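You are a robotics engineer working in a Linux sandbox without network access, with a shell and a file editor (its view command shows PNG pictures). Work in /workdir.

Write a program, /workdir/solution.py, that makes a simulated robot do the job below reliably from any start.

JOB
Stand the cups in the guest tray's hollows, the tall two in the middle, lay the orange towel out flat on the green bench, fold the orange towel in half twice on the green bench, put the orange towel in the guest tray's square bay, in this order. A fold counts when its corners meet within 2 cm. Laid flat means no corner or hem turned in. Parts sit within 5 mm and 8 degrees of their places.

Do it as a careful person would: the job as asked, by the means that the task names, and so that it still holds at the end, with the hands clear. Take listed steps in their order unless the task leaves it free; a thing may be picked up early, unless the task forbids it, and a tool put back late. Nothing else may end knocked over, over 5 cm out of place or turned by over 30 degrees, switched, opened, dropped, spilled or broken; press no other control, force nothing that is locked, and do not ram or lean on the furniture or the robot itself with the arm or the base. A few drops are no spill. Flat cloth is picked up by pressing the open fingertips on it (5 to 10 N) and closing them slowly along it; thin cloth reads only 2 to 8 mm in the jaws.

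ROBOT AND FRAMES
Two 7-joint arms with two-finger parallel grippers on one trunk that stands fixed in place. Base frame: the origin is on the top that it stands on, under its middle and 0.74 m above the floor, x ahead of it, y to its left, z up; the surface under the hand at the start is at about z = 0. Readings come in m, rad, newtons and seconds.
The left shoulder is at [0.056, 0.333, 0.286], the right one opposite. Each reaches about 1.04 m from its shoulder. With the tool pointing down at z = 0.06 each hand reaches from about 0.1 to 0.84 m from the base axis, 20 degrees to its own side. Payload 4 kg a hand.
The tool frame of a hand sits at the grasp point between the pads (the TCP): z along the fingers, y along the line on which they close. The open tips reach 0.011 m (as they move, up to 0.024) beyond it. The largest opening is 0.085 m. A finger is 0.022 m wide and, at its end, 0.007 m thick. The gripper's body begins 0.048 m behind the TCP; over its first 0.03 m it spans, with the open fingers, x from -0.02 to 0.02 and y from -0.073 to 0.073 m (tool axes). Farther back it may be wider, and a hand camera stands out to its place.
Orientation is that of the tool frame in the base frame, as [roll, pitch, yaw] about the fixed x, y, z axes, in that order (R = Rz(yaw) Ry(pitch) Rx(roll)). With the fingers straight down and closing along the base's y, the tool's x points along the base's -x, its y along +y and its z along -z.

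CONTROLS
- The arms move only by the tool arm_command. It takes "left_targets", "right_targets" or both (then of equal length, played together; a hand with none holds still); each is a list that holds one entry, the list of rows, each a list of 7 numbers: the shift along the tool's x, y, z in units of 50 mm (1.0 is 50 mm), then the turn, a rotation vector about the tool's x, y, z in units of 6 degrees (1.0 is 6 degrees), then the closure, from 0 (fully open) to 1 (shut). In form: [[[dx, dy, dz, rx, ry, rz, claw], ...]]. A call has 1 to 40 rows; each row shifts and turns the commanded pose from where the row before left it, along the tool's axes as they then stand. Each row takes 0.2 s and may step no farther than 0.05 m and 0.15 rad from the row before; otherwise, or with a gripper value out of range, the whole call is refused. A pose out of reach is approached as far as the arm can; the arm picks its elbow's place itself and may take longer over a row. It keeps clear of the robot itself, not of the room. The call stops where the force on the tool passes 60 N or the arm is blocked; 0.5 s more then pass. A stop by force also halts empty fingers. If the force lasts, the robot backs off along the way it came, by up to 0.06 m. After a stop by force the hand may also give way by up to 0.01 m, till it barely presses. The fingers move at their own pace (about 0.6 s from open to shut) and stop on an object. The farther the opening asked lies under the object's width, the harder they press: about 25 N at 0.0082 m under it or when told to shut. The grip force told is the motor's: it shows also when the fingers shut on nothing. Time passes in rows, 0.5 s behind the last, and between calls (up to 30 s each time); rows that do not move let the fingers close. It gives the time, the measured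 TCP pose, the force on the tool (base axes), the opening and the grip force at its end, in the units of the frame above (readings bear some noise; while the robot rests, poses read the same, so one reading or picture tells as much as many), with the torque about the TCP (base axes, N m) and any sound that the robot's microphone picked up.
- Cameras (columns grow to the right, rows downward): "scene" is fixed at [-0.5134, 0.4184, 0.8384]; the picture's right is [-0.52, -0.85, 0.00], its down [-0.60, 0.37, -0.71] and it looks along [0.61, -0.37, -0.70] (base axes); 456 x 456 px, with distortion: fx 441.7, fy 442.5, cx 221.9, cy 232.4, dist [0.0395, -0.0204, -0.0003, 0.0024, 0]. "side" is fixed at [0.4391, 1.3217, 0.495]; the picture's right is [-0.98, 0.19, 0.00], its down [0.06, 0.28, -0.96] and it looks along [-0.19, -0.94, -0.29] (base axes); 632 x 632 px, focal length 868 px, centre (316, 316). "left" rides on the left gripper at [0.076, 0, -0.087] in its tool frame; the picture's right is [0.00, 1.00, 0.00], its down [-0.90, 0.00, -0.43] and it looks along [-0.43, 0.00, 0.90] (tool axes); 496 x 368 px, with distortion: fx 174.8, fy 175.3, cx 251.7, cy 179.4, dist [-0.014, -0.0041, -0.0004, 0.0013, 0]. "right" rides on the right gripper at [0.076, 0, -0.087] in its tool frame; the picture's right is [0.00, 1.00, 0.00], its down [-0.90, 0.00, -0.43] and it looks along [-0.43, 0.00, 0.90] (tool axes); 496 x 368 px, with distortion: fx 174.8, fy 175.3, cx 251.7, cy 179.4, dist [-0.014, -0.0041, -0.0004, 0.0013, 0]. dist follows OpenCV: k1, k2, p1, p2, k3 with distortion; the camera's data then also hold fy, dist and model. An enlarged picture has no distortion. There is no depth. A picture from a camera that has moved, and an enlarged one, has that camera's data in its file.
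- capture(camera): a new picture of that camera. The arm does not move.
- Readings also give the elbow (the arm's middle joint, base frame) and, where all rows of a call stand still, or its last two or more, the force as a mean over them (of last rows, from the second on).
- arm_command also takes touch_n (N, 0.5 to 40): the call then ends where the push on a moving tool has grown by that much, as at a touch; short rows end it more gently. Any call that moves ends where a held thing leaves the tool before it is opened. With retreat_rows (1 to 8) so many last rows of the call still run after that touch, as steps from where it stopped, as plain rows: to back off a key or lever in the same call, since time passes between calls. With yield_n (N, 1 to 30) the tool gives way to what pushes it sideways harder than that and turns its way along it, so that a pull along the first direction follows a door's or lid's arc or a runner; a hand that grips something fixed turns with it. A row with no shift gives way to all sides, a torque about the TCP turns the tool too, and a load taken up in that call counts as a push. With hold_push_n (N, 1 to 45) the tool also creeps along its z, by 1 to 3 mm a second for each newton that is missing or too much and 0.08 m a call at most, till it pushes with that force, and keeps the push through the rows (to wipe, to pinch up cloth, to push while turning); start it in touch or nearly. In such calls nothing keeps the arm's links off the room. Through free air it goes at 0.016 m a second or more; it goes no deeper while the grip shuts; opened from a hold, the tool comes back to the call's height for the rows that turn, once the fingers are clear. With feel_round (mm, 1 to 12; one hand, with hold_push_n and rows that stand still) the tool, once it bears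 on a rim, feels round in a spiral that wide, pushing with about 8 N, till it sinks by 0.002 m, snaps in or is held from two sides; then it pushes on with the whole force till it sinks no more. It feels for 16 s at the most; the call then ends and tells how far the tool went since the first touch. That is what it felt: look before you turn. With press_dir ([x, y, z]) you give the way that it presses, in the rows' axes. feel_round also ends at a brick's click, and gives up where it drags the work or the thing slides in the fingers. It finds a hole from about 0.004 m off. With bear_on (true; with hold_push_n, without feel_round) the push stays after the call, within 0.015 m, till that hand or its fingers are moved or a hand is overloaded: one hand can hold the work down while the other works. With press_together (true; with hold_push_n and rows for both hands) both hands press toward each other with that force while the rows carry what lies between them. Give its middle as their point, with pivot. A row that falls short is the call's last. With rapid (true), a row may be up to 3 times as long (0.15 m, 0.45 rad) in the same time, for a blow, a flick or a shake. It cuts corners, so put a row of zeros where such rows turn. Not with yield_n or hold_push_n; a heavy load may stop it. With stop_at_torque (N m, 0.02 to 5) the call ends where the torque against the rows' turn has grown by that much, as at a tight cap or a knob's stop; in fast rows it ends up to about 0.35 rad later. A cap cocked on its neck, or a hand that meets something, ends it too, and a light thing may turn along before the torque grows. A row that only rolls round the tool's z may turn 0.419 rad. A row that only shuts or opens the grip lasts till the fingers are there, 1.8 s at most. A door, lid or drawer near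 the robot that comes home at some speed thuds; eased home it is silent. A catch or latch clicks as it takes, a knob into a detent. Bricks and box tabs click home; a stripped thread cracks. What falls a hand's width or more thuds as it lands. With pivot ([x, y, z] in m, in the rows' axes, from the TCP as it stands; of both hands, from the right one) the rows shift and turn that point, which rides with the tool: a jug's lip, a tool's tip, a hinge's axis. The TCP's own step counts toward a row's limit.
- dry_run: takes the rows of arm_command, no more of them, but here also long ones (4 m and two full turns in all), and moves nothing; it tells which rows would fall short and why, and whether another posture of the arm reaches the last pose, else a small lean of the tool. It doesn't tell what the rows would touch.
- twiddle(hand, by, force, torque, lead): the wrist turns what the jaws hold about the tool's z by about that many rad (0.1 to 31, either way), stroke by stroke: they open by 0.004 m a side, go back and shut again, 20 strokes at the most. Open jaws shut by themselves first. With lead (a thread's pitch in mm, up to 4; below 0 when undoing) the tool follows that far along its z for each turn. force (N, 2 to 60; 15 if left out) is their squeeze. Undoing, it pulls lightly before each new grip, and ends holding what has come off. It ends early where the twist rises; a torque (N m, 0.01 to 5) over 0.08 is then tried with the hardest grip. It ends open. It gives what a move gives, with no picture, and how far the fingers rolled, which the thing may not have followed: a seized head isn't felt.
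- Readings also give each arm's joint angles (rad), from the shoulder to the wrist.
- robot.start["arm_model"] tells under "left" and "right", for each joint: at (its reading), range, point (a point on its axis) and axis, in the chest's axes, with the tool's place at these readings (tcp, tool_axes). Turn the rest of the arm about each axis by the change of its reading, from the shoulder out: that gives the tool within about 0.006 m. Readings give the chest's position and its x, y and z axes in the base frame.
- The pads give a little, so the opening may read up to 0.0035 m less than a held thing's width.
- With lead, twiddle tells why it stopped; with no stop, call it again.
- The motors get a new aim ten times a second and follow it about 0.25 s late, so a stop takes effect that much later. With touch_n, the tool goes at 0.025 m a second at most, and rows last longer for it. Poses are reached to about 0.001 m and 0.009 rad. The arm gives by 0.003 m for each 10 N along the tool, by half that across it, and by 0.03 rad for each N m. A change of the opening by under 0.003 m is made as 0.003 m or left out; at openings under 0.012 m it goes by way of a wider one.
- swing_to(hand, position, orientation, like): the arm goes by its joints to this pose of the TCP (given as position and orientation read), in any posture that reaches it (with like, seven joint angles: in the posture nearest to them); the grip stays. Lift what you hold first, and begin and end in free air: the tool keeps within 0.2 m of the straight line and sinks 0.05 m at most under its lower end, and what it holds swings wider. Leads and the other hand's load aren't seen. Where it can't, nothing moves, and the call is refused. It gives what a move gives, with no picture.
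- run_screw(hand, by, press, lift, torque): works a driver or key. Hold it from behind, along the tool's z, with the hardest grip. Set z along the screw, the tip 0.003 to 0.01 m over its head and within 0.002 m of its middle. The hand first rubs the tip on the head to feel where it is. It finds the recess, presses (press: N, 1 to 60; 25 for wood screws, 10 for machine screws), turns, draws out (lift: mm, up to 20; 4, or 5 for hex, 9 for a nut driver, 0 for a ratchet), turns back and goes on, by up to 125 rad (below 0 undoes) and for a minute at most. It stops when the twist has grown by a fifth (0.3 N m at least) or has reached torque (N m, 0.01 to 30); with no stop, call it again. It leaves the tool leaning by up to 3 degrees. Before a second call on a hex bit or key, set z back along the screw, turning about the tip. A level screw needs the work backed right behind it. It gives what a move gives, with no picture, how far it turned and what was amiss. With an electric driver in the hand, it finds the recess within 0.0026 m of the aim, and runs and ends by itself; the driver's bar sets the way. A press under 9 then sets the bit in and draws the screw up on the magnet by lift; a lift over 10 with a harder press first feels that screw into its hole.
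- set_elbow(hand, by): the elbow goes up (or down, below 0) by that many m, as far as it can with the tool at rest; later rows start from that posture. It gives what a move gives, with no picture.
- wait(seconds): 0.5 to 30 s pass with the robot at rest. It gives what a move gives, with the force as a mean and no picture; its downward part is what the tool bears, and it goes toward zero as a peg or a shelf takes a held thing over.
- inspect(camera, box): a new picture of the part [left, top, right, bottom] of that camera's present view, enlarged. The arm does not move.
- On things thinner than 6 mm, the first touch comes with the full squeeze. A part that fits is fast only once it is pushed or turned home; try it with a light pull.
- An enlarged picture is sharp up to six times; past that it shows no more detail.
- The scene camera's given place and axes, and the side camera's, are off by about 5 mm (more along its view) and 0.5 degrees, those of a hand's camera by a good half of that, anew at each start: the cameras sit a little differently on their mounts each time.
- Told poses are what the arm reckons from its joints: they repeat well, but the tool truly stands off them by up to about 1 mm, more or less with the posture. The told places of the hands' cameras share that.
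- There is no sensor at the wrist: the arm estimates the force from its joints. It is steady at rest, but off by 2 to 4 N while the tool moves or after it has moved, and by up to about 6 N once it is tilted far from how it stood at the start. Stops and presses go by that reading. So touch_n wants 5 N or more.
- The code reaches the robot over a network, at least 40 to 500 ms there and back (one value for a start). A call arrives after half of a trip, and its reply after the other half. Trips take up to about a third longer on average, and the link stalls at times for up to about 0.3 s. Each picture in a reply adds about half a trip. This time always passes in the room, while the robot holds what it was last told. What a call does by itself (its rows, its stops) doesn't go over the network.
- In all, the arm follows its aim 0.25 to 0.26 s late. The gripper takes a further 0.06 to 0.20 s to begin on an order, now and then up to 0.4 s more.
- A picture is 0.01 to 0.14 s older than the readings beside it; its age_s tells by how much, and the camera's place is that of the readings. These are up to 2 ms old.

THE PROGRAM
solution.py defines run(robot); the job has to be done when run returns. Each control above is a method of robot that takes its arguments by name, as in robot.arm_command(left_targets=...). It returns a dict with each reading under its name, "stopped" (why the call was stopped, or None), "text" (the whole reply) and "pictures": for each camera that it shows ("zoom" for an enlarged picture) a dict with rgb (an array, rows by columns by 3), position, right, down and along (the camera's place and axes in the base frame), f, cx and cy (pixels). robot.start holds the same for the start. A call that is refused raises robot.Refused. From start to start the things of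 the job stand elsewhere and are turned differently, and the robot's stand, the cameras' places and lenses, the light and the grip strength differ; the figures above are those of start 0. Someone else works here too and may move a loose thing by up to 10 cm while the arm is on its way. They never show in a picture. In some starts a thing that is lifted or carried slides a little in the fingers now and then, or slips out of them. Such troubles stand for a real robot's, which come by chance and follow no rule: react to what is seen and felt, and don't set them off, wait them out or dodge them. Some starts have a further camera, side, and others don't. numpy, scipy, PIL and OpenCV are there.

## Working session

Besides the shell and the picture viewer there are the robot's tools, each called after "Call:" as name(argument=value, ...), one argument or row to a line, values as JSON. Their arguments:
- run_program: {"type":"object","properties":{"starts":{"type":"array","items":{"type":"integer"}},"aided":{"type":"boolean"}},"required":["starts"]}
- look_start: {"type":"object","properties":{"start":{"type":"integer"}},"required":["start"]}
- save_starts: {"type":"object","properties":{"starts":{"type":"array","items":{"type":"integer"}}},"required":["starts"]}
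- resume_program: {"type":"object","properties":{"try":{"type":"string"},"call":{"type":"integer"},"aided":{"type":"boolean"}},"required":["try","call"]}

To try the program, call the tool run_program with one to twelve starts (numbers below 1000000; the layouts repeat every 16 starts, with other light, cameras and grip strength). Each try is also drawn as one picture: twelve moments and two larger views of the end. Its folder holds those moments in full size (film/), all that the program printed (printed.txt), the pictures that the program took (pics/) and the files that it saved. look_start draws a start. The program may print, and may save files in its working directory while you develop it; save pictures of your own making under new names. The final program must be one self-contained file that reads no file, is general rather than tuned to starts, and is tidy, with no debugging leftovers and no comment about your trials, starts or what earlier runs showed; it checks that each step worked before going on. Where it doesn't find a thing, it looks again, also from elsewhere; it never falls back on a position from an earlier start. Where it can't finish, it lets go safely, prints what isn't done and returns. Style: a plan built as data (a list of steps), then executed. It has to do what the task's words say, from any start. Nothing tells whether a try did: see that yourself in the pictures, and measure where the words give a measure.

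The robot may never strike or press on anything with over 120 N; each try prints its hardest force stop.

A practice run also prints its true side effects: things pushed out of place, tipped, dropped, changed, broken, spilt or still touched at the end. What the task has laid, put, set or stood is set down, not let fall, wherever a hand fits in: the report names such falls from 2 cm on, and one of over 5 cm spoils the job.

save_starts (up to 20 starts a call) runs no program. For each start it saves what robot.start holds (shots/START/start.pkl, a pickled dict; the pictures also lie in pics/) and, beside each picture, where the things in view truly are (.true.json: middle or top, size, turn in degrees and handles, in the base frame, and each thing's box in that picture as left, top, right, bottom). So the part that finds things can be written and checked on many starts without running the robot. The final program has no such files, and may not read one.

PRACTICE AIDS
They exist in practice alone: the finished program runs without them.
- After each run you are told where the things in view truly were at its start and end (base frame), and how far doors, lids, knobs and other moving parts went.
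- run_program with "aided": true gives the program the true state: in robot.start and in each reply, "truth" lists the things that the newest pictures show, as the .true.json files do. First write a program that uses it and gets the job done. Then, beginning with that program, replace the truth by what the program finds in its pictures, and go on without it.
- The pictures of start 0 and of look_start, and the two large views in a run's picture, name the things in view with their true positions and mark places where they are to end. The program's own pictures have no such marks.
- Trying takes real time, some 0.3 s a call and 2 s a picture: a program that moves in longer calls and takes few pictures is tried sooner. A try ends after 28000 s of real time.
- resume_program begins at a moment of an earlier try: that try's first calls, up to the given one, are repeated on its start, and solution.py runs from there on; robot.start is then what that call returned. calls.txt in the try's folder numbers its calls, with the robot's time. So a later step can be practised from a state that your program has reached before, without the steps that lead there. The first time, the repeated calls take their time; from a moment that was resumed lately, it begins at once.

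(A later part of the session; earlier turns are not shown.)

```bash
cd /workdir; cat src/10_core.py src/50_fold.py src/60_plan.py
```

```text
"""Sets out a guest tray: cups into its hollows, the towel laid flat, folded twice and put in its bay."""
from dataclasses import dataclass, replace
from functools import cached_property, lru_cache
from itertools import permutations, product
from typing import Callable

import cv2
import numpy as np
from scipy import ndimage
from scipy.optimize import least_squares
from scipy.spatial.transform import Rotation

HANDS = ("left", "right")
SIDE = {"left": 1.0, "right": -1.0}
OTHER = {"left": "right", "right": "left"}

# The robot (m, rad).
MAX_OPENING = 0.085
UPPER_ARM, FOREARM, WRIST_TO_TCP = 0.42, 0.314, 0.31
WRIST_RANGE = (0.272, 0.715)         # distance from shoulder to wrist at which an arm moves freely
TURN_RANGE = (0.15, 6.1)             # heading from the arm's own bearing, toward its own side
LEAST_BEND = 0.15                    # of the wrist; straighter, it may flip over
ELBOW_SWING = 0.45                   # twist of the forearm from which on the elbow counts as swung out
ABOVE = 0.11                         # height of the fingertips that clears all that stands on the bench
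LEAST_GAP = 0.008                    # between the two arms
FAR_LIMIT = 0.64                     # beyond this x the hands keep as little of themselves as they can
LEANS = np.radians([0, 3, -3, 6, -6, 9, -9, 12, -12, 15, -15, 18, -18])
FINGERS_DOWN = np.diag([-1.0, 1.0, -1.0])
FINGER = np.array([(0.006, 0.003, back, 0.005) for back in (0.005, 0.015, 0.025, 0.035)]  # from the tip: x, out, back, radius
                  + [(0.005, 0.013, 0.044, 0.01), (0.005, 0.025, 0.052, 0.01), (0.013, 0.01, 0.057, 0.008)])
CAMERA_PLACE = np.array([0.076, 0.0, -0.087])
CAMERA_AXES = np.array([[0.0, 1.0, 0.0], [-0.9026, 0.0, -0.4305], [-0.4305, 0.0, 0.9026]]).T


class Trouble(Exception):
    """A move or a step that did not work out."""


def unit(v):
    return np.asarray(v, float) / np.linalg.norm(v)


def dist(a, b):
    return float(np.linalg.norm(np.asarray(a) - np.asarray(b)))


def bearing(v):
    return float(np.arctan2(v[1], v[0]))


def toward(angle):
    return np.array([np.cos(angle), np.sin(angle)])


def leftward(v):
    return np.array([-v[1], v[0]])


def wrap(angle, period=2 * np.pi):
    return (angle + period / 2) % period - period / 2


def at_height(xy, z):
    xy = np.asarray(xy, float)
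    return np.concatenate([xy, np.full(xy.shape[:-1] + (1,), z)], axis=-1)


def tip_reach(opening):
    """How far the fingertips stand beyond the TCP at this opening."""
    return 0.0238 - 0.0128 * (opening / MAX_OPENING) ** 3


def elbow_offset(wrist):
    """Where the raised elbow is, for a wrist at this offset from the shoulder."""
    reach = np.linalg.norm(wrist)
    along = (UPPER_ARM ** 2 - FOREARM ** 2 + reach ** 2) / (2 * reach)
    return along * wrist / reach + np.sqrt(max(UPPER_ARM ** 2 - along ** 2, 0)) * unit([0, 0, 1] - wrist * wrist[2] / reach ** 2)


# ---------------------------------------------------------------- moving

@dataclass(frozen=True, eq=False)
class Pose:
    """A hand with its fingers down, by the place of its fingertips. The camera looks at them toward `heading` and
    the jaws close across it; `lean` carries the wrist toward the heading and `roll` to the right of it."""
    xy: np.ndarray
    z: float
    heading: float = 0.0
    opening: float = MAX_OPENING
    lean: float = 0.0
    roll: float = 0.0

    @cached_property
    def axes(self):
        heading, lean, roll = (cv2.Rodrigues(turn)[0] for turn in np.diag(np.float64([self.roll, self.lean, self.heading]))[::-1])
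        return heading @ lean @ roll @ FINGERS_DOWN

    @cached_property
    def position(self):
        """Where the TCP is."""
        return at_height(self.xy, self.z) - tip_reach(self.opening) * self.axes[:, 2]

    def but(self, **changes):
        return replace(self, **changes)

    def shifted(self, by=(0.0, 0.0), up=0.0):
        return replace(self, xy=self.xy + np.asarray(by), z=self.z + up)

    def drawn_back(self, z):
        """This pose, drawn back along the fingers till their tips are at height z."""
        return self.shifted(self.axes[:2, 2] * (z - self.z) / self.axes[2, 2], z - self.z)

    def turned(self, halves):
        """The same grip, with the hand turned by so many half turns."""
        sign = -1 if halves % 2 else 1
        return replace(self, heading=self.heading + halves * np.pi, lean=sign * self.lean, roll=sign * self.roll)

    @cached_property
    def balls(self):
        """Balls (x, y, z, radius) that fill the hand behind its fingers, the camera and the wrist."""
        knuckle = 0.026 + 0.28 * self.opening
        balls = np.array([[0, knuckle, -0.065, 0.025], [0, -knuckle, -0.065, 0.025], [*CAMERA_PLACE, 0.03],
                          [0.05, 0.02, -0.145, 0.03], [0.05, -0.02, -0.145, 0.03], [-0.038, 0, -0.115, 0.022],
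                          [0, 0, -0.11, 0.045],
                          [0, 0, -0.17, 0.048], [0, 0, -0.24, 0.052], [0, 0, -WRIST_TO_TCP, 0.06]])
        balls[:, :3] = self.position + balls[:, :3] @ self.axes.T
        return balls

    @cached_property
    def finger_balls(self):
        """Balls that fill the fingers."""
        balls = np.vstack([(FINGER + [0, self.opening / 2, 0, 0]) * [i, j, -1, 1] for i, j in product((1, -1), repeat=2)])
        balls[:, :3] = at_height(self.xy, self.z) + balls[:, :3] @ self.axes.T
        return balls

    def blend(self, other, f):
        return Pose(**{name: (1 - f) * getattr(self, name) + f * getattr(other, name) for name in self.__dataclass_fields__})


class Rig:
    """The robot's arms, and the left hand's camera."""

    def __init__(self, robot):
        self.robot = robot
        self.state = dict(robot.start)
        chest = np.array(self.state["chest position"])
        self.shoulder = {h: np.array([0.06, 0.33 * SIDE[h], 0.0]) + chest for h in HANDS}
        self.lens = robot.start["pictures"].get("left")
        self.mount = np.zeros(6)
        self.aim, self.pose = {}, {}
        for h in HANDS:
            self._take_reading(h, min(self.width(h), MAX_OPENING))

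    def measured(self, hand):
        return (np.array(self.state[hand + "_position"], float),
                Rotation.from_euler("xyz", self.state[hand + "_orientation"]).as_matrix())

    def width(self, hand):
        return self.state[hand + "_width"]

    def force(self, hand):
        return np.array(self.state[hand + "_force"], float)

    def read_pose(self, hand):
        return self._pose_at(hand, self.pose[hand].opening)

    def _pose_at(self, hand, opening):
        position, axes = self.measured(hand)
        heading, lean, roll = Rotation.from_matrix(axes @ FINGERS_DOWN).as_euler("ZYX")
        tips = position + tip_reach(opening) * axes[:, 2]
        wound = bearing(position - self.shoulder[hand]) + SIDE[hand] * (np.pi - self.state[hand + "_joint angles"][6])
        return Pose(tips[:2], tips[2], wound + wrap(heading - wound), opening, lean, roll)

    def _take_reading(self, hand, opening):
        self.aim[hand], self.pose[hand] = self.measured(hand), self._pose_at(hand, opening)

    def wrist_offset(self, hand, pose):
        return pose.position - WRIST_TO_TCP * pose.axes[:, 2] - self.shoulder[hand]

    def wrist_turn(self, hand, pose):
        return SIDE[hand] * (pose.heading - bearing(self.wrist_offset(hand, pose)))

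    def wrist_bend(self, hand, pose):
        """How far the fingers point inward from the line of the forearm."""
        out = self.wrist_offset(hand, pose)
        forearm, level = out - elbow_offset(out), unit([out[0], out[1], 0])
        return np.arctan2(forearm @ level, -forearm[2]) - np.arctan2(pose.axes[:, 2] @ level, -pose.axes[2, 2])

    def reaches(self, hand, pose):
        return (WRIST_RANGE[0] - 1e-6 <= np.linalg.norm(self.wrist_offset(hand, pose)) <= WRIST_RANGE[1] + 1e-6
                and TURN_RANGE[0] <= self.wrist_turn(hand, pose) <= TURN_RANGE[1] and self.wrist_bend(hand, pose) > LEAST_BEND)

    def leaned(self, hand, pose):
        """This pose with the least lean at which the arm reaches it, or None."""
        tries = (pose.but(lean=pose.lean + lean) for lean in LEANS)
        return next((p for p in tries if self.reaches(hand, p)), None)

    def eased(self, hand, poses):
        return [self.leaned(hand, p) or p for p in poses]

    @lru_cache(maxsize=2000)
    def arm_balls(self, hand, pose):
        """Balls that fill the hand and the forearm."""
        out = self.wrist_offset(hand, pose)
        forearm = self.shoulder[hand] + np.linspace(out, elbow_offset(out), 7)[1:]
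        return np.vstack([pose.balls, at_height(forearm, 0.052)])

    def gap(self, left, right):
        """The room between the two arms in these poses."""
        a, b = self.arm_balls("left", left), self.arm_balls("right", right)
        return (np.linalg.norm(a[:, None, :3] - b[:, :3], axis=-1) - a[:, 3:] - b[:, 3]).min()

    def keep_apart(self, ways):
        """Whether the arms stay clear of each other as they come to their ways and go along them together."""
        left, right = (ways[h][0].but(z=ABOVE) for h in HANDS)
        coming = self.way_over("right", self.parked("right", right.heading), right)
        return all(self.gap(*pair) > LEAST_GAP for pair in (*zip(ways["left"], ways["right"]), *product([left], coming)))

    def fits(self, hand, way):
        """Each way to turn these poses by half turns and lean them so that the arm reaches them all, with its cost."""
        for halves in range(-3, 4):
            poses = [p.turned(halves) for p in way]
            if all(-0.5 < self.wrist_turn(hand, p) < 7 for p in poses):
                poses = [self.leaned(hand, p) for p in poses]
                if all(poses):
                    far_side = max((p.balls[:, 0] + p.balls[:, 3]).max() for p in poses) - FAR_LIMIT
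                    yield (max(abs(p.lean) for p in poses) + 20 * max(far_side, 0)
                           + 0.02 * abs(poses[0].heading - self.pose[hand].heading)), poses

    def fit(self, hand, way):
        """The easiest of these, or None."""
        return min(self.fits(hand, way), key=lambda fit: fit[0], default=(None, None))[1]

    def easiest_pair(self, choices, join=lambda ways: ways):
        """Of each hand's (cost, poses), the cheapest two that keep the arms apart, or None.
        `join` adapts the two ways to each other."""
        pairs = []
        for (cost, left), (other_cost, right) in product(choices["left"], choices["right"]):
            gap = self.gap(left[0], right[0])
            if gap > LEAST_GAP:
                pairs.append((cost + other_cost + max(0.025 - gap, 0), {"left": left, "right": right}))
        joined = (join(ways) for _, ways in sorted(pairs, key=lambda pair: pair[0])[:200])
        return next((ways for ways in joined if self.keep_apart(ways)), None)

    def fit_all(self, ways):
        """These ways of one or both hands, fitted to the arms."""
        if len(ways) == 2:
            fitted = self.easiest_pair({h: list(self.fits(h, way)) for h, way in ways.items()})
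        else:
            fitted = {h: self.fit(h, way) for h, way in ways.items()}
        if not (fitted and all(fitted.values())):
            raise Trouble("the hands do not get there")
        return fitted

    def _poses(self, ways, step):
        poses = {h: [self.pose[h]] for h in ways}
        for goals in zip(*ways.values()):
            legs = [(poses[h][-1], goal) for h, goal in zip(ways, goals)]
            count = max(max(dist(a.position, b.position) / step,
                            dist((a.heading, a.lean, a.roll), (b.heading, b.lean, b.roll)) / 0.125) for a, b in legs)
            count = max(1, int(np.ceil(count - 1e-6)))
            for h, (a, b) in zip(ways, legs):
                poses[h] += [a.blend(b, (i + 1) / count) for i in range(count)]
        return {h: p[1:] for h, p in poses.items()}

    def _rows(self, hand, poses):
        position, axes = self.aim[hand]
        rows = []
        for pose in poses:
            shift = axes.T @ (pose.position - position) / 0.05
            turn = Rotation.from_matrix(axes.T @ pose.axes).as_rotvec() / np.radians(6)
            claw = np.clip(1 - pose.opening / MAX_OPENING, 0, 1)
            rows.append([float(v) for v in (*shift, *turn, claw)])
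            position, axes = pose.position, pose.axes
        return [rows]

    def call(self, control, **arguments):
        try:
            reply = getattr(self.robot, control)(**arguments)
        except self.robot.Refused as refusal:
            raise Trouble(f"{control} was refused ({refusal})")
        self.state.update(reply)
        note_reply(self, control, reply)  # DEV
        return reply

    def move(self, ways, step=0.04, pressing=False, **options):
        """Take each hand through its list of poses, together. Returns True where a touch or a lost
        load ended the move early; raises Trouble where an arm was blocked or fell short."""
        poses = self._poses(ways, step)
        for first in range(0, len(next(iter(poses.values()))), 40):
            part = {h: p[first:first + 40] for h, p in poses.items()}
            reply = self.call("arm_command", **{h + "_targets": self._rows(h, p) for h, p in part.items()}, **options)
            astray = max(dist(self.measured(h)[0], p[-1].position) for h, p in part.items()) > 0.012
            for h, p in part.items():
                if reply["stopped"] or astray:
                    self._take_reading(h, p[-1].opening)
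                else:
                    self._arrive(h, p[-1], 0.0 if pressing else 0.5)
            if reply["stopped"] and "blocked" not in reply["stopped"]:
                return True
            if reply["stopped"] or astray:
                raise Trouble("an arm did not get to its pose")
        return False

    def _arrive(self, hand, goal, share):
        """Keep track of the pose that the robot aims at, which the next rows start from."""
        position, axes = self.measured(hand)
        lag = Rotation.from_matrix(goal.axes.T @ axes).as_rotvec()
        self.aim[hand] = (goal.position + share * (position - goal.position),
                          goal.axes @ Rotation.from_rotvec(share * lag).as_matrix())
        self.pose[hand] = goal

    def go(self, hand, *poses, **options):
        return self.move({hand: list(poses)}, **options)

    def within_reach(self, hand, pose):
        """This pose, shifted toward the shoulder or away from it as far as the arm needs."""
        out = self.wrist_offset(hand, pose)
        limits = np.sqrt(np.maximum(np.square(WRIST_RANGE) - out[2] ** 2, 0))
        return pose.shifted(unit(out[:2]) * np.clip(np.hypot(*out[:2]), *limits) - out[:2])

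    def upright(self, hand, pose):
        """This pose without its lean, under the same place of the wrist."""
        return pose.but(xy=(self.shoulder[hand] + self.wrist_offset(hand, pose))[:2], lean=0.0, roll=0.0)

    def round_shoulder(self, hand, start, end, f, wider=0.0):
        """The pose at share f of the way from start to end, with the wrist on a curve round the shoulder."""
< truncated lines 328-458 >
        self.rgb, self.seen = picture.sample(at_height(self.grid, z))
        smooth = cv2.GaussianBlur(self.rgb, (0, 0), 0.8)
        red, yellow = redness(smooth), yellowness(smooth)
        green = self.seen & (red < 0.08) & (red > -0.25) & (yellow - red > 0.13)
        self.bench = np.median(smooth[green], axis=0) if green.sum() > 200 else np.array([130.0, 140.0, 118.0])
        self.red = red - redness(self.bench)
        self.yellow = yellow - yellowness(self.bench)

    def place(self, cells):
        return self.origin + self.cell * np.asarray(cells, float)

    def value(self, field, xy):
        cells = (np.asarray(xy) - self.origin) / self.cell
        return ndimage.map_coordinates(np.asarray(field, np.float32), np.moveaxis(cells, -1, 0), order=1)


def square(centre, half, z):
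    return at_height(centre + half * np.array([[1, 1], [1, -1], [-1, -1], [-1, 1]]), z)


def disc(radius):
    return cv2.getStructuringElement(cv2.MORPH_ELLIPSE, (2 * radius + 1, 2 * radius + 1))


def opened(mask, radius):
    return cv2.morphologyEx(mask.astype(np.uint8), cv2.MORPH_OPEN, disc(radius)) > 0


# ---------------------------------------------------------------- folding the towel

AHEAD, LEFT = np.eye(2)
CLEAR = 0.014                        # how far outside a hem the finger that sweeps it up comes down
ARC = 0.057                          # how high a hem rises over the ends of its way
FOLDING = ((0.2, 0.132), (0.17, 0.116), (0.12, 0.102), (0.06, 0.054), (0.02, 0.02), (0.0, 0.012))  # run to go, height


def from_side(quad, way):
    """The quad's corners, starting with those of the side that faces this way."""
    return np.roll(quad, -np.argmax((quad + np.roll(quad, -1, 0)) @ way), 0)


@dataclass
class Sweep:
    """A grip on the border of a stack of layers. One finger pins the stack, `bite` inside its border; the other comes
    down outside it, lower by `step`, and sweeps the border up against the first."""
    border: np.ndarray
    inward: np.ndarray
    bite: float
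    step: float

    @property
    def pin(self):
        return self.border + self.bite * self.inward

    @property
    def start(self):
        return self.pose(bearing(self.inward) + np.pi / 2, self.bite + CLEAR, 0.0)

    def pose(self, heading, opening, z):
        """The hand with its pinning finger at height z."""
        roll = self.step / (max(opening, 0.016) + 0.007)
        return Pose(self.pin - self.inward * opening / 2, z - roll * opening / 2, heading, opening,
                    roll=roll * (leftward(toward(heading)) @ self.inward))

    def take(self, rig, hand, start, thickness, depth, most):
        """Do it from this start, and tell whether the jaws hold cloth."""
        low = press_on(rig, {hand: start}, thickness - self.step / 2, depth)[hand]
        note('TOUCH', low.z + depth + self.step / 2, start.roll, rig.read_pose(hand).roll, rig.force(hand))  # DEV
        z = low.z + abs(start.roll) * start.opening / 2
        closing = [self.pose(start.heading, opening, z).but(lean=start.lean)
                   for opening in np.linspace(start.opening, 0, round(start.opening / 0.004) + 1)]
        rig.go(hand, *closing, closing[-1], closing[-1], closing[-1].shifted(up=depth), closing[-1].shifted(up=depth + 0.004))
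        note('HELD', [rig.width(hand)]); gaps(rig, 'pinched'); side_snap(rig, 'pinched', hand)  # DEV
        if not holds(rig, hand) or rig.width(hand) > most:
            smooth_out(rig, {hand: start.opening}, {hand: self.inward}, thickness)
        return rig.pose[hand].opening == 0


def let_fall(rig, hands, way, wipe, opening=0.03):
    """Open the jaws, and wipe what they held over toward `way` with the finger that is behind it."""
    apart = {h: rig.pose[h].shifted(way * 0.003).but(opening=opening) for h in hands}
    rig.move({h: [rig.pose[h].blend(p, 0.5), p, p, p.shifted(way * wipe, 0.004), p.shifted(way * wipe).but(z=0.06),
                  p.shifted(way * wipe).but(z=0.11)] for h, p in apart.items()}, step=0.015)


def fold_once(job):
    """Both hands lift the middle line till the halves hang side by side, and lay them down together."""
    rig, way = job.rig, AHEAD * (job.laid.onward if job.laid else -1)
    a, b, c, d = from_side(job.towel.quad, -LEFT)
    ends = {"right": (a + b) / 2, "left": (c + d) / 2}
    line = unit(ends["left"] - ends["right"])
    crease, ways = job.work + 0.065 * way, {}
    for h in HANDS:
        grip = Pose(ends[h] - SIDE[h] * 0.02 * line, 0.0, bearing(line), 0.036)
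        last = Pose(crease + SIDE[h] * (dist(*ends.values()) / 2 - 0.02) * LEFT, 0.0, np.pi / 2, 0.0)
        laying = [last.shifted(-way * run).but(z=z) for run, z in FOLDING]
        ways[h] = [grip, grip.but(opening=0.0).blend(laying[0], 0.3).but(z=0.08)] + laying + [laying[-1].shifted(0.04 * way)]
    ways = rig.fit_all(ways)
    if len(pinch(rig, together(ways, 0))) < 2:
        return smooth_out(rig, {h: 0.04 for h in HANDS})
    job.folds, job.laid, job.towel_left = 1, Laid(crease, way[0], False), (job.work, 0.18)
    rig.move({h: poses[1:3] for h, poses in ways.items()}, step=0.025)
    rig.move({h: poses[3:-1] for h, poses in ways.items()}, step=0.02)
    let_fall(rig, ways, way, 0.035)


def fold_again(job):
    """The right hand turns the strip's end that is near the tray over onto its far end, like a page, and strokes it down."""
    rig, hand, bite = job.rig, "right", 0.042
    a, b, c, d = from_side(job.towel.quad, LEFT)
    outward, aside = leftward(unit(c - d)), job.laid.onward * 0.028
    sweep = Sweep((a + b) / 2 + aside * unit(b - a), leftward(unit(b - a)), bite, LAYER)
    start = Pose(sweep.pin, 0.02, sweep.start.heading, 0.0)
    end = Pose((c + d) / 2 + aside * unit(c - d) - outward * (bite + 0.001), 0.016,
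               start.heading + wrap(bearing(outward) - bearing(sweep.inward)), 0.0)
    arc = [start.blend(end, (1 - np.cos(t)) / 2).shifted(up=ARC * np.sin(t)) for t in np.linspace(0, np.pi, 17)]
    apart = end.but(opening=0.03)
    off = [end.blend(apart, 0.5), apart, apart, apart.but(z=0.06), apart.but(z=0.09)]
    stroke = [end.shifted(outward * run).but(z=z) for run, z in (
        (-0.035, 0.08), (-0.035, 0.03), (-0.035, 0.012), (bite + 0.004, 0.009), (bite + 0.004, 0.08))]
    way = rig.fit_all({hand: [sweep.start] + arc + off + stroke})[hand]
    if not sweep.take(rig, hand, way[0], 1.3 * LAYER, 0.0045, 0.007):
        return
    job.folds, job.open_corner = 2, c if job.laid.onward > 0 else d
    job.towel_left = (a + b + 3 * c + 3 * d) / 8, 0.14
    rig.go(hand, *way[1:1 + len(arc)], step=0.02)
    rig.go(hand, *way[1 + len(arc):-len(stroke)], step=0.012)
    gaps(rig, 'free')  # DEV
    rig.go(hand, *way[-len(stroke):], step=0.015)


def comb(job):
    """Pin the packet with one finger and slide the other out to its open corner, just over the layers."""
    rig, outward = job.rig, unit(job.open_corner - job.towel.centre)
    sweep = Sweep(job.open_corner - MAX_OPENING * outward, -outward, 0.0, -0.005)
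    way = rig.fit_all({"left": [sweep.pose(sweep.start.heading, opening, 0.0) for opening in np.linspace(0.016, MAX_OPENING, 11)]})["left"]
    low = press_on(rig, {"left": way[0]}, job.tray.floor(sweep.pin) + STACK + way[0].z, 0.002)["left"]
    way = [p.shifted(up=low.z - way[0].z) for p in way]
    rig.go("left", *way, *(way[-1].shifted(up=up) for up in (0.0, 0.002, 0.01, 0.04, 0.1)))


def haul(job, way, goal):
    """Pinch a ridge of all layers near the packet's leading side, and draw the packet by it over the tray's rim."""
    rig = job.rig
    lead, opening = (0.016, 0.023)[KK % 2], (0.056, 0.066)[KK // 2 % 2]
    aside = job.laid.onward * (0.0, 0.015)[KK // 4 % 2]
    note('VAR', lead, opening, aside)  # DEV
    a, b, c, d = from_side(job.towel.quad, way)
    forward = leftward(unit(a - b))
    grip = Pose((a + b) / 2 - (lead + opening / 2) * forward + aside * unit(b - a), 0.0, bearing(b - a), opening)
    end = Pose(goal + (dist(a + b, c + d) / 4 - lead - opening / 2) * way + aside * leftward(way), job.tray.floor(goal) + 0.008,
               grip.heading + wrap(bearing(way) - bearing(forward)), 0.0)
    in_line = end.shifted(-min(0.21, 0.7 * dist(grip.xy, end.xy)) * way).but(z=0.04)
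    poses = rig.fit_all({"left": [grip, in_line, end.shifted(0.014 * way).but(z=0.04), end.shifted(0.014 * way, 0.014), end]})["left"]
    floor = job.tray.floor(grip.xy)
    if pinch(rig, {"left": poses[0]}, height=floor + STACK, lift=0.015) and rig.width("left") > STACK:
        gaps(rig, 'pinched'); side_snap(rig, 'pinched')  # DEV
        job.towel_left, job.open_corner = (goal, 0.14), job.open_corner - job.towel.centre + goal
        rig.go("left", *poses[1:], step=0.015)
        gaps(rig, 'laid'); side_snap(rig, 'laid')  # DEV
    smooth_out(rig, {"left": opening + 0.004}, height=job.tray.floor(rig.pose["left"].xy) + STACK)
    gaps(rig, 'free')  # DEV


def skew(job):
    """How far the packet is turned against the tray."""
    a, b, c, d = job.towel.quad
    return wrap(bearing(a - b + d - c + leftward(c - b + d - a)) - job.tray.yaw, np.pi / 2)


def slide_to_middle(job):
    """Press on the packet with both fingers and slide it to the middle of the bay."""
    rig, middle = job.rig, job.towel.quad.mean(axis=0)
    start = Pose(middle, 0.0, job.tray.yaw + np.pi / 2, 0.07)
    start, end = rig.fit_all({"left": [start, start.but(xy=job.tray.bay, heading=start.heading - skew(job))]})["left"]
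    low = press_on(rig, {"left": start}, BAY_FLOOR + STACK + 0.001, 0.001)["left"]
    job.towel_left, job.open_corner = (job.tray.bay, 0.14), job.open_corner - middle + job.tray.bay
    rig.go("left", low, *(end.but(z=low.z + up) for up in (0.0, 0.0, 0.004)), step=0.005)
    rig.go("left", end.but(z=ABOVE))


def corner_views(job, floor):
    """Enlarged pictures of the packet's open corner, from aslant and outside."""
    rig, corner = job.rig, job.open_corner
    inward, pictures = bearing(job.towel.centre - corner), []
    for turn, back in ((0.0, -0.04), (-0.5, 0.07), (0.0, 0.07), (0.5, 0.07)):
        pose = Pose(corner - back * toward(inward + turn), 0.07, inward + turn)
        fits = [fit for fit in rig.fits("left", [pose]) if np.cos(fit[1][0].heading - inward) > 0]
        if fits:
            pose = min(fits, key=lambda fit: fit[0])[1][0]
            rig.go("left", pose) if pictures else rig.approach({"left": pose})
            pictures.append(rig.close_up(square(corner + 0.015 * toward(inward), 0.04, floor + 0.008)))
    return pictures


def has_size(towel, length, width, over):
    """Whether the outline is a rectangle of this size, none of whose sides is more than `over` too long."""
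    excess = np.sort(np.linalg.norm(towel.quad - np.roll(towel.quad, 1, 0), axis=1)) - [width, width, length, length]
    return excess.min() > -0.016 and excess.max() < over


def folded_once(job):
    return job.folds == 1 and has_size(job.towel, TOWEL_SIDE, TOWEL_SIDE / 2, 0.03)


def folded_twice(job):
    return job.folds == 2 and has_size(job.towel, TOWEL_SIDE / 2, TOWEL_SIDE / 2, 0.03)


def lies_in_bay(job):
    return folded_twice(job) and job.tray.in_bay(job.towel.line, 0.0).all()

# ---------------------------------------------------------------- the plan

class Job:
    """The robot, and what it knows of the things."""

    def __init__(self, robot):
        self.rig = Rig(robot)
        self.tray = None
        self.seated, self.loose = [], []
        self.towel = None            # its outline at the last look
        self.towel_left = None       # middle and half size of the square that it was left in
        self.folds = 0
        self.laid = None
        self.open_corner = None      # where the corners of the folded towel meet
        self.missed = []             # places where a pinch caught nothing
        self.regrips = 0             # grips on a hem that were given up since the last good one
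        self.passes = self.idle = 0
        self.most_seen = 0.0

    @property
    def work(self):
        """The place on the bench, beside the tray, where the towel is laid out."""
        return np.array([min(0.43, self.tray.centre[0] + 0.04), min(0.0, self.tray.centre[1] - 0.31)])

    def allows(self, grip):
        return not self.tray.covers(grip.xy, 0.03) and all(dist(grip.xy, place) > 0.009 for place in self.missed)


@dataclass(frozen=True)
class Step:
    name: str
    look: Callable                   # takes in the things
    done: Callable                   # whether they are as the step is to leave them
    act: Callable                    # makes one attempt
    tries: int
    ready: Callable = None           # whether an attempt can start from them; if not, the towel is laid flat anew


LAY_FLAT = Step("lay the towel flat", look_at_towel, lies_flat, flatten, 14)
PLAN = [
    Step("stand the cups in the tray", look_at_cups, lambda job: len(job.seated) == len(HOLLOWS), seat_a_cup, 12),
    LAY_FLAT,
    Step("fold the towel in half", look_at_towel, folded_once, fold_once, 3, lambda job: job.folds == 0 and lies_flat(job)),
    Step("fold it in half again", look_at_towel, folded_twice, fold_again, 4, folded_once),
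    Step("put it in the tray's bay", look_at_towel, lies_in_bay, haul, 4, folded_twice),
]
RESTARTS = 0


def recover(rig):
    """After a move that went wrong: open the hands, raise them and bring the arms to their usual posture."""
    for h in HANDS:
        try:
            apart = rig.pose[h].but(opening=min(rig.width(h) + 0.016, MAX_OPENING))
            if apart.z < HOVER - 0.005:
                rig.go(h, apart, apart, apart, apart.drawn_back(HOVER))
            rig.unwind(h)
        except Trouble as trouble:
            print(f"clearing the {h} hand: {trouble}")


def carry_out(job, step, seen):
    """Look and act till the step is done; tells whether it is. `seen` says that the last look still holds."""
    for tries_left in range(step.tries, -1, -1):
        try:
            if not seen:
                step.look(job)
            seen = False
            if step.done(job):
                return True
            if not tries_left or step.ready and not step.ready(job):
                return False
            step.act(job)
        except Trouble as trouble:
            print(f"{step.name}: {trouble}")
            note('TROUBLE', step.name, trouble)  # DEV
            recover(job.rig)
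    return False


def run(robot):
    job = Job(robot)
    recover(job.rig)
    index, restarts, last = 0, RESTARTS, None
    while index < len(PLAN):
        step = PLAN[index]
        if carry_out(job, step, seen=last is not None and last.look is step.look):
            note('DONE', step.name)  # DEV
            index, last = index + 1, step
        elif step.ready and restarts:
            index, restarts, last = PLAN.index(LAY_FLAT), restarts - 1, None
        else:
            break
    recover(job.rig)
    print("not done: " + "; ".join(step.name for step in PLAN[index:]) if index < len(PLAN) else "done")
```

```bash
cd /workdir; sed -n 325,460p src/10_core.py
```

```text
    def round_shoulder(self, hand, start, end, f, wider=0.0):
        """The pose at share f of the way from start to end, with the wrist on a curve round the shoulder."""
        a, b = (self.wrist_offset(hand, p)[:2] for p in (start, end))
        out = (1 - f) * np.hypot(*a) + f * np.hypot(*b) + wider * np.sin(np.pi * f)
        pose = start.blend(end, f)
        wrist = out * toward((1 - f) * bearing(a) + f * bearing(b))
        return self.within_reach(hand, pose.shifted(wrist - self.wrist_offset(hand, pose)[:2]))

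    def way_over(self, hand, start, goal):
        """The way from one pose to another, upright and over everything on the bench."""
        ends = [p.but(z=max(p.z, ABOVE)) for p in (start, goal)]
        way = [self.round_shoulder(hand, *ends, f) for f in np.linspace(0, 1, 6)]
        if abs(goal.heading - start.heading) > 1:
            way[1:-1] = [self.within_reach(hand, self.upright(hand, p)) for p in way[1:-1]]
        return way + [goal]

    def travel(self, goals):
        self.move({h: self.way_over(h, self.pose[h], goal) for h, goal in goals.items()}, step=0.042)
        for h in goals:
            self.raise_elbow(h)

    def raise_elbow(self, hand):
        """Bring the elbow back over the arm if it has swung out."""
        if abs(self.state[hand + "_joint angles"][4]) > ELBOW_SWING:
            self.call("set_elbow", hand=hand, by=0.3)
            self._take_reading(hand, self.pose[hand].opening)

    def parked(self, hand, heading):
        return Pose(np.array([0.38, 0.48 * SIDE[hand]]), 0.22, SIDE[hand] * np.clip(SIDE[hand] * heading, 0.7, 6.3))

    def park(self, hand):
        goal = self.parked(hand, self.pose[hand].heading)
        if dist(self.pose[hand].position, goal.position) > 0.01:
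            self.travel({hand: goal})

    def approach(self, goals):
        """Travel so that the hands do their turning while they are well apart."""
        self.park("right")
        if "right" not in goals:
            return self.travel(goals)
        left = goals.get("left", self.parked("left", self.pose["left"].heading))
        self.travel({"left": left, "right": self.parked("right", goals["right"].heading)})
        self.travel({"right": goals["right"]})

    def unwind(self, hand):
        """Bring the arm to the posture that all moves reckon with: shoulder forward, elbow up."""
        angles = self.state[hand + "_joint angles"]
        if angles[1] < -0.3 or angles[5] < 0 or max(abs(angles[2]), abs(angles[4])) > 2.2:
            angle = np.clip(bearing(self.wrist_offset(hand, self.pose[hand])), -0.6, 0.6)
            ready = Pose(self.shoulder[hand][:2] + 0.38 * toward(angle), 0.3, angle + SIDE[hand] * 1.0)
            self.call("swing_to", hand=hand, position=ready.position.tolist(), like=[-angle, 0.4, 0, 1.5, 0, 1.3, np.pi - 1.0],
                      orientation=Rotation.from_matrix(ready.axes).as_euler("xyz").tolist())
            self._take_reading(hand, self.pose[hand].opening)

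    def look_from(self, xy, z, turn=None):
        """Hold the left hand open over this place, or as near as it gets. `turn` is its heading from the arm's bearing."""
        if turn is None:
            turn = np.clip(self.wrist_turn("left", self.pose["left"]), 0.3, 5.9)
        self.park("right")
        self.unwind("left")
        self.travel({"left": self.within_reach("left", Pose(np.asarray(xy), z, bearing(xy - self.shoulder["left"][:2]) + turn))})

    def picture(self):
        return Picture(self.call("capture", camera="left")["pictures"]["left"], self.mount)

    def close_up(self, points):
        """An enlarged picture that holds these points."""
        self.lens = self.lens or self.picture().data
        position, axes = self.measured("left")
        seen = (points - position - axes @ CAMERA_PLACE) @ axes @ CAMERA_AXES
        pixels = [self.lens["cx"], self.lens["cy"]] + self.lens["f"] * seen[:, :2] / np.maximum(seen[:, 2:], 0.02)
        size = np.array(self.lens["rgb"].shape[1::-1])
        low = np.clip(pixels.min(0), 0, size - 40)
        high = np.clip(pixels.max(0), low + 40, size)
        return Picture(self.call("inspect", camera="left", box=[int(v) for v in (*low, *high)])["pictures"]["zoom"], self.mount)


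# ---------------------------------------------------------------- pictures

class Picture:
    """A picture with its camera. `mount` corrects the camera's told place (m) and axes (rad)."""

    def __init__(self, data, mount=None):
        self.data = data
        self.rgb = np.asarray(data["rgb"], np.float32)
        self.axes = np.stack([data["right"], data["down"], data["along"]], axis=1).astype(float)
        self.position = np.array(data["position"], float)
        if mount is not None:
            self.position = self.position + self.axes @ mount[:3]
            self.axes = self.axes @ Rotation.from_rotvec(mount[3:]).as_matrix()
        self.focal = np.array([data["f"], data.get("fy", data["f"])])
        self.centre = np.array([data["cx"], data["cy"]])

    def project(self, points):
        seen = (points - self.position) @ self.axes
        depth = np.maximum(seen[..., 2], 1e-3)
        x, y = np.clip(seen[..., 0] / depth, -2, 2), np.clip(seen[..., 1] / depth, -2, 2)
        if self.data.get("dist") is not None:
            k1, k2, p1, p2, k3 = self.data["dist"]
            r2 = x * x + y * y
            k = 1 + r2 * (k1 + r2 * (k2 + r2 * k3))
            x, y = (x * k + 2 * p1 * x * y + p2 * (r2 + 2 * x * x), y * k + p1 * (r2 + 2 * y * y) + 2 * p2 * x * y)
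        return self.centre + self.focal * np.stack([x, y], axis=-1)

    def on_plane(self, pixels, z):
        """Where pixels of an enlarged picture lie at height z."""
        rays = at_height((pixels - self.centre) / self.focal, 1.0) @ self.axes.T
        return (self.position + rays * ((z - self.position[2]) / rays[..., 2])[..., None])[..., :2]

    def sample(self, points):
        """The colours at a grid of points, and which of these are in the picture."""
        pixels = self.project(points).astype(np.float32)
        inside = np.all((pixels >= 1) & (pixels <= np.array(self.rgb.shape[1::-1]) - 2), axis=-1)
        colours = cv2.remap(self.rgb, pixels[..., 0], pixels[..., 1], cv2.INTER_LINEAR, borderMode=cv2.BORDER_REPLICATE)
        return colours, inside


def redness(rgb):
    return np.log((rgb[..., 0] + 3) / (rgb[..., 1] + 3))


def yellowness(rgb):
    return np.log((rgb[..., 1] + 3) / (rgb[..., 2] + 3))


class TopView:
    """A picture laid out on the plane at height z: rows run along x, columns along y."""

    def __init__(self, picture, centre, half, z, cell=0.001):
        self.picture, self.cell = picture, cell
        self.origin = np.asarray(centre, float) - half
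        counts = np.round(2 * np.broadcast_to(half, 2) / cell).astype(int) + 1
        self.grid = self.origin + cell * np.stack(np.indices(counts), axis=-1)
        self.rgb, self.seen = picture.sample(at_height(self.grid, z))
        smooth = cv2.GaussianBlur(self.rgb, (0, 0), 0.8)
```

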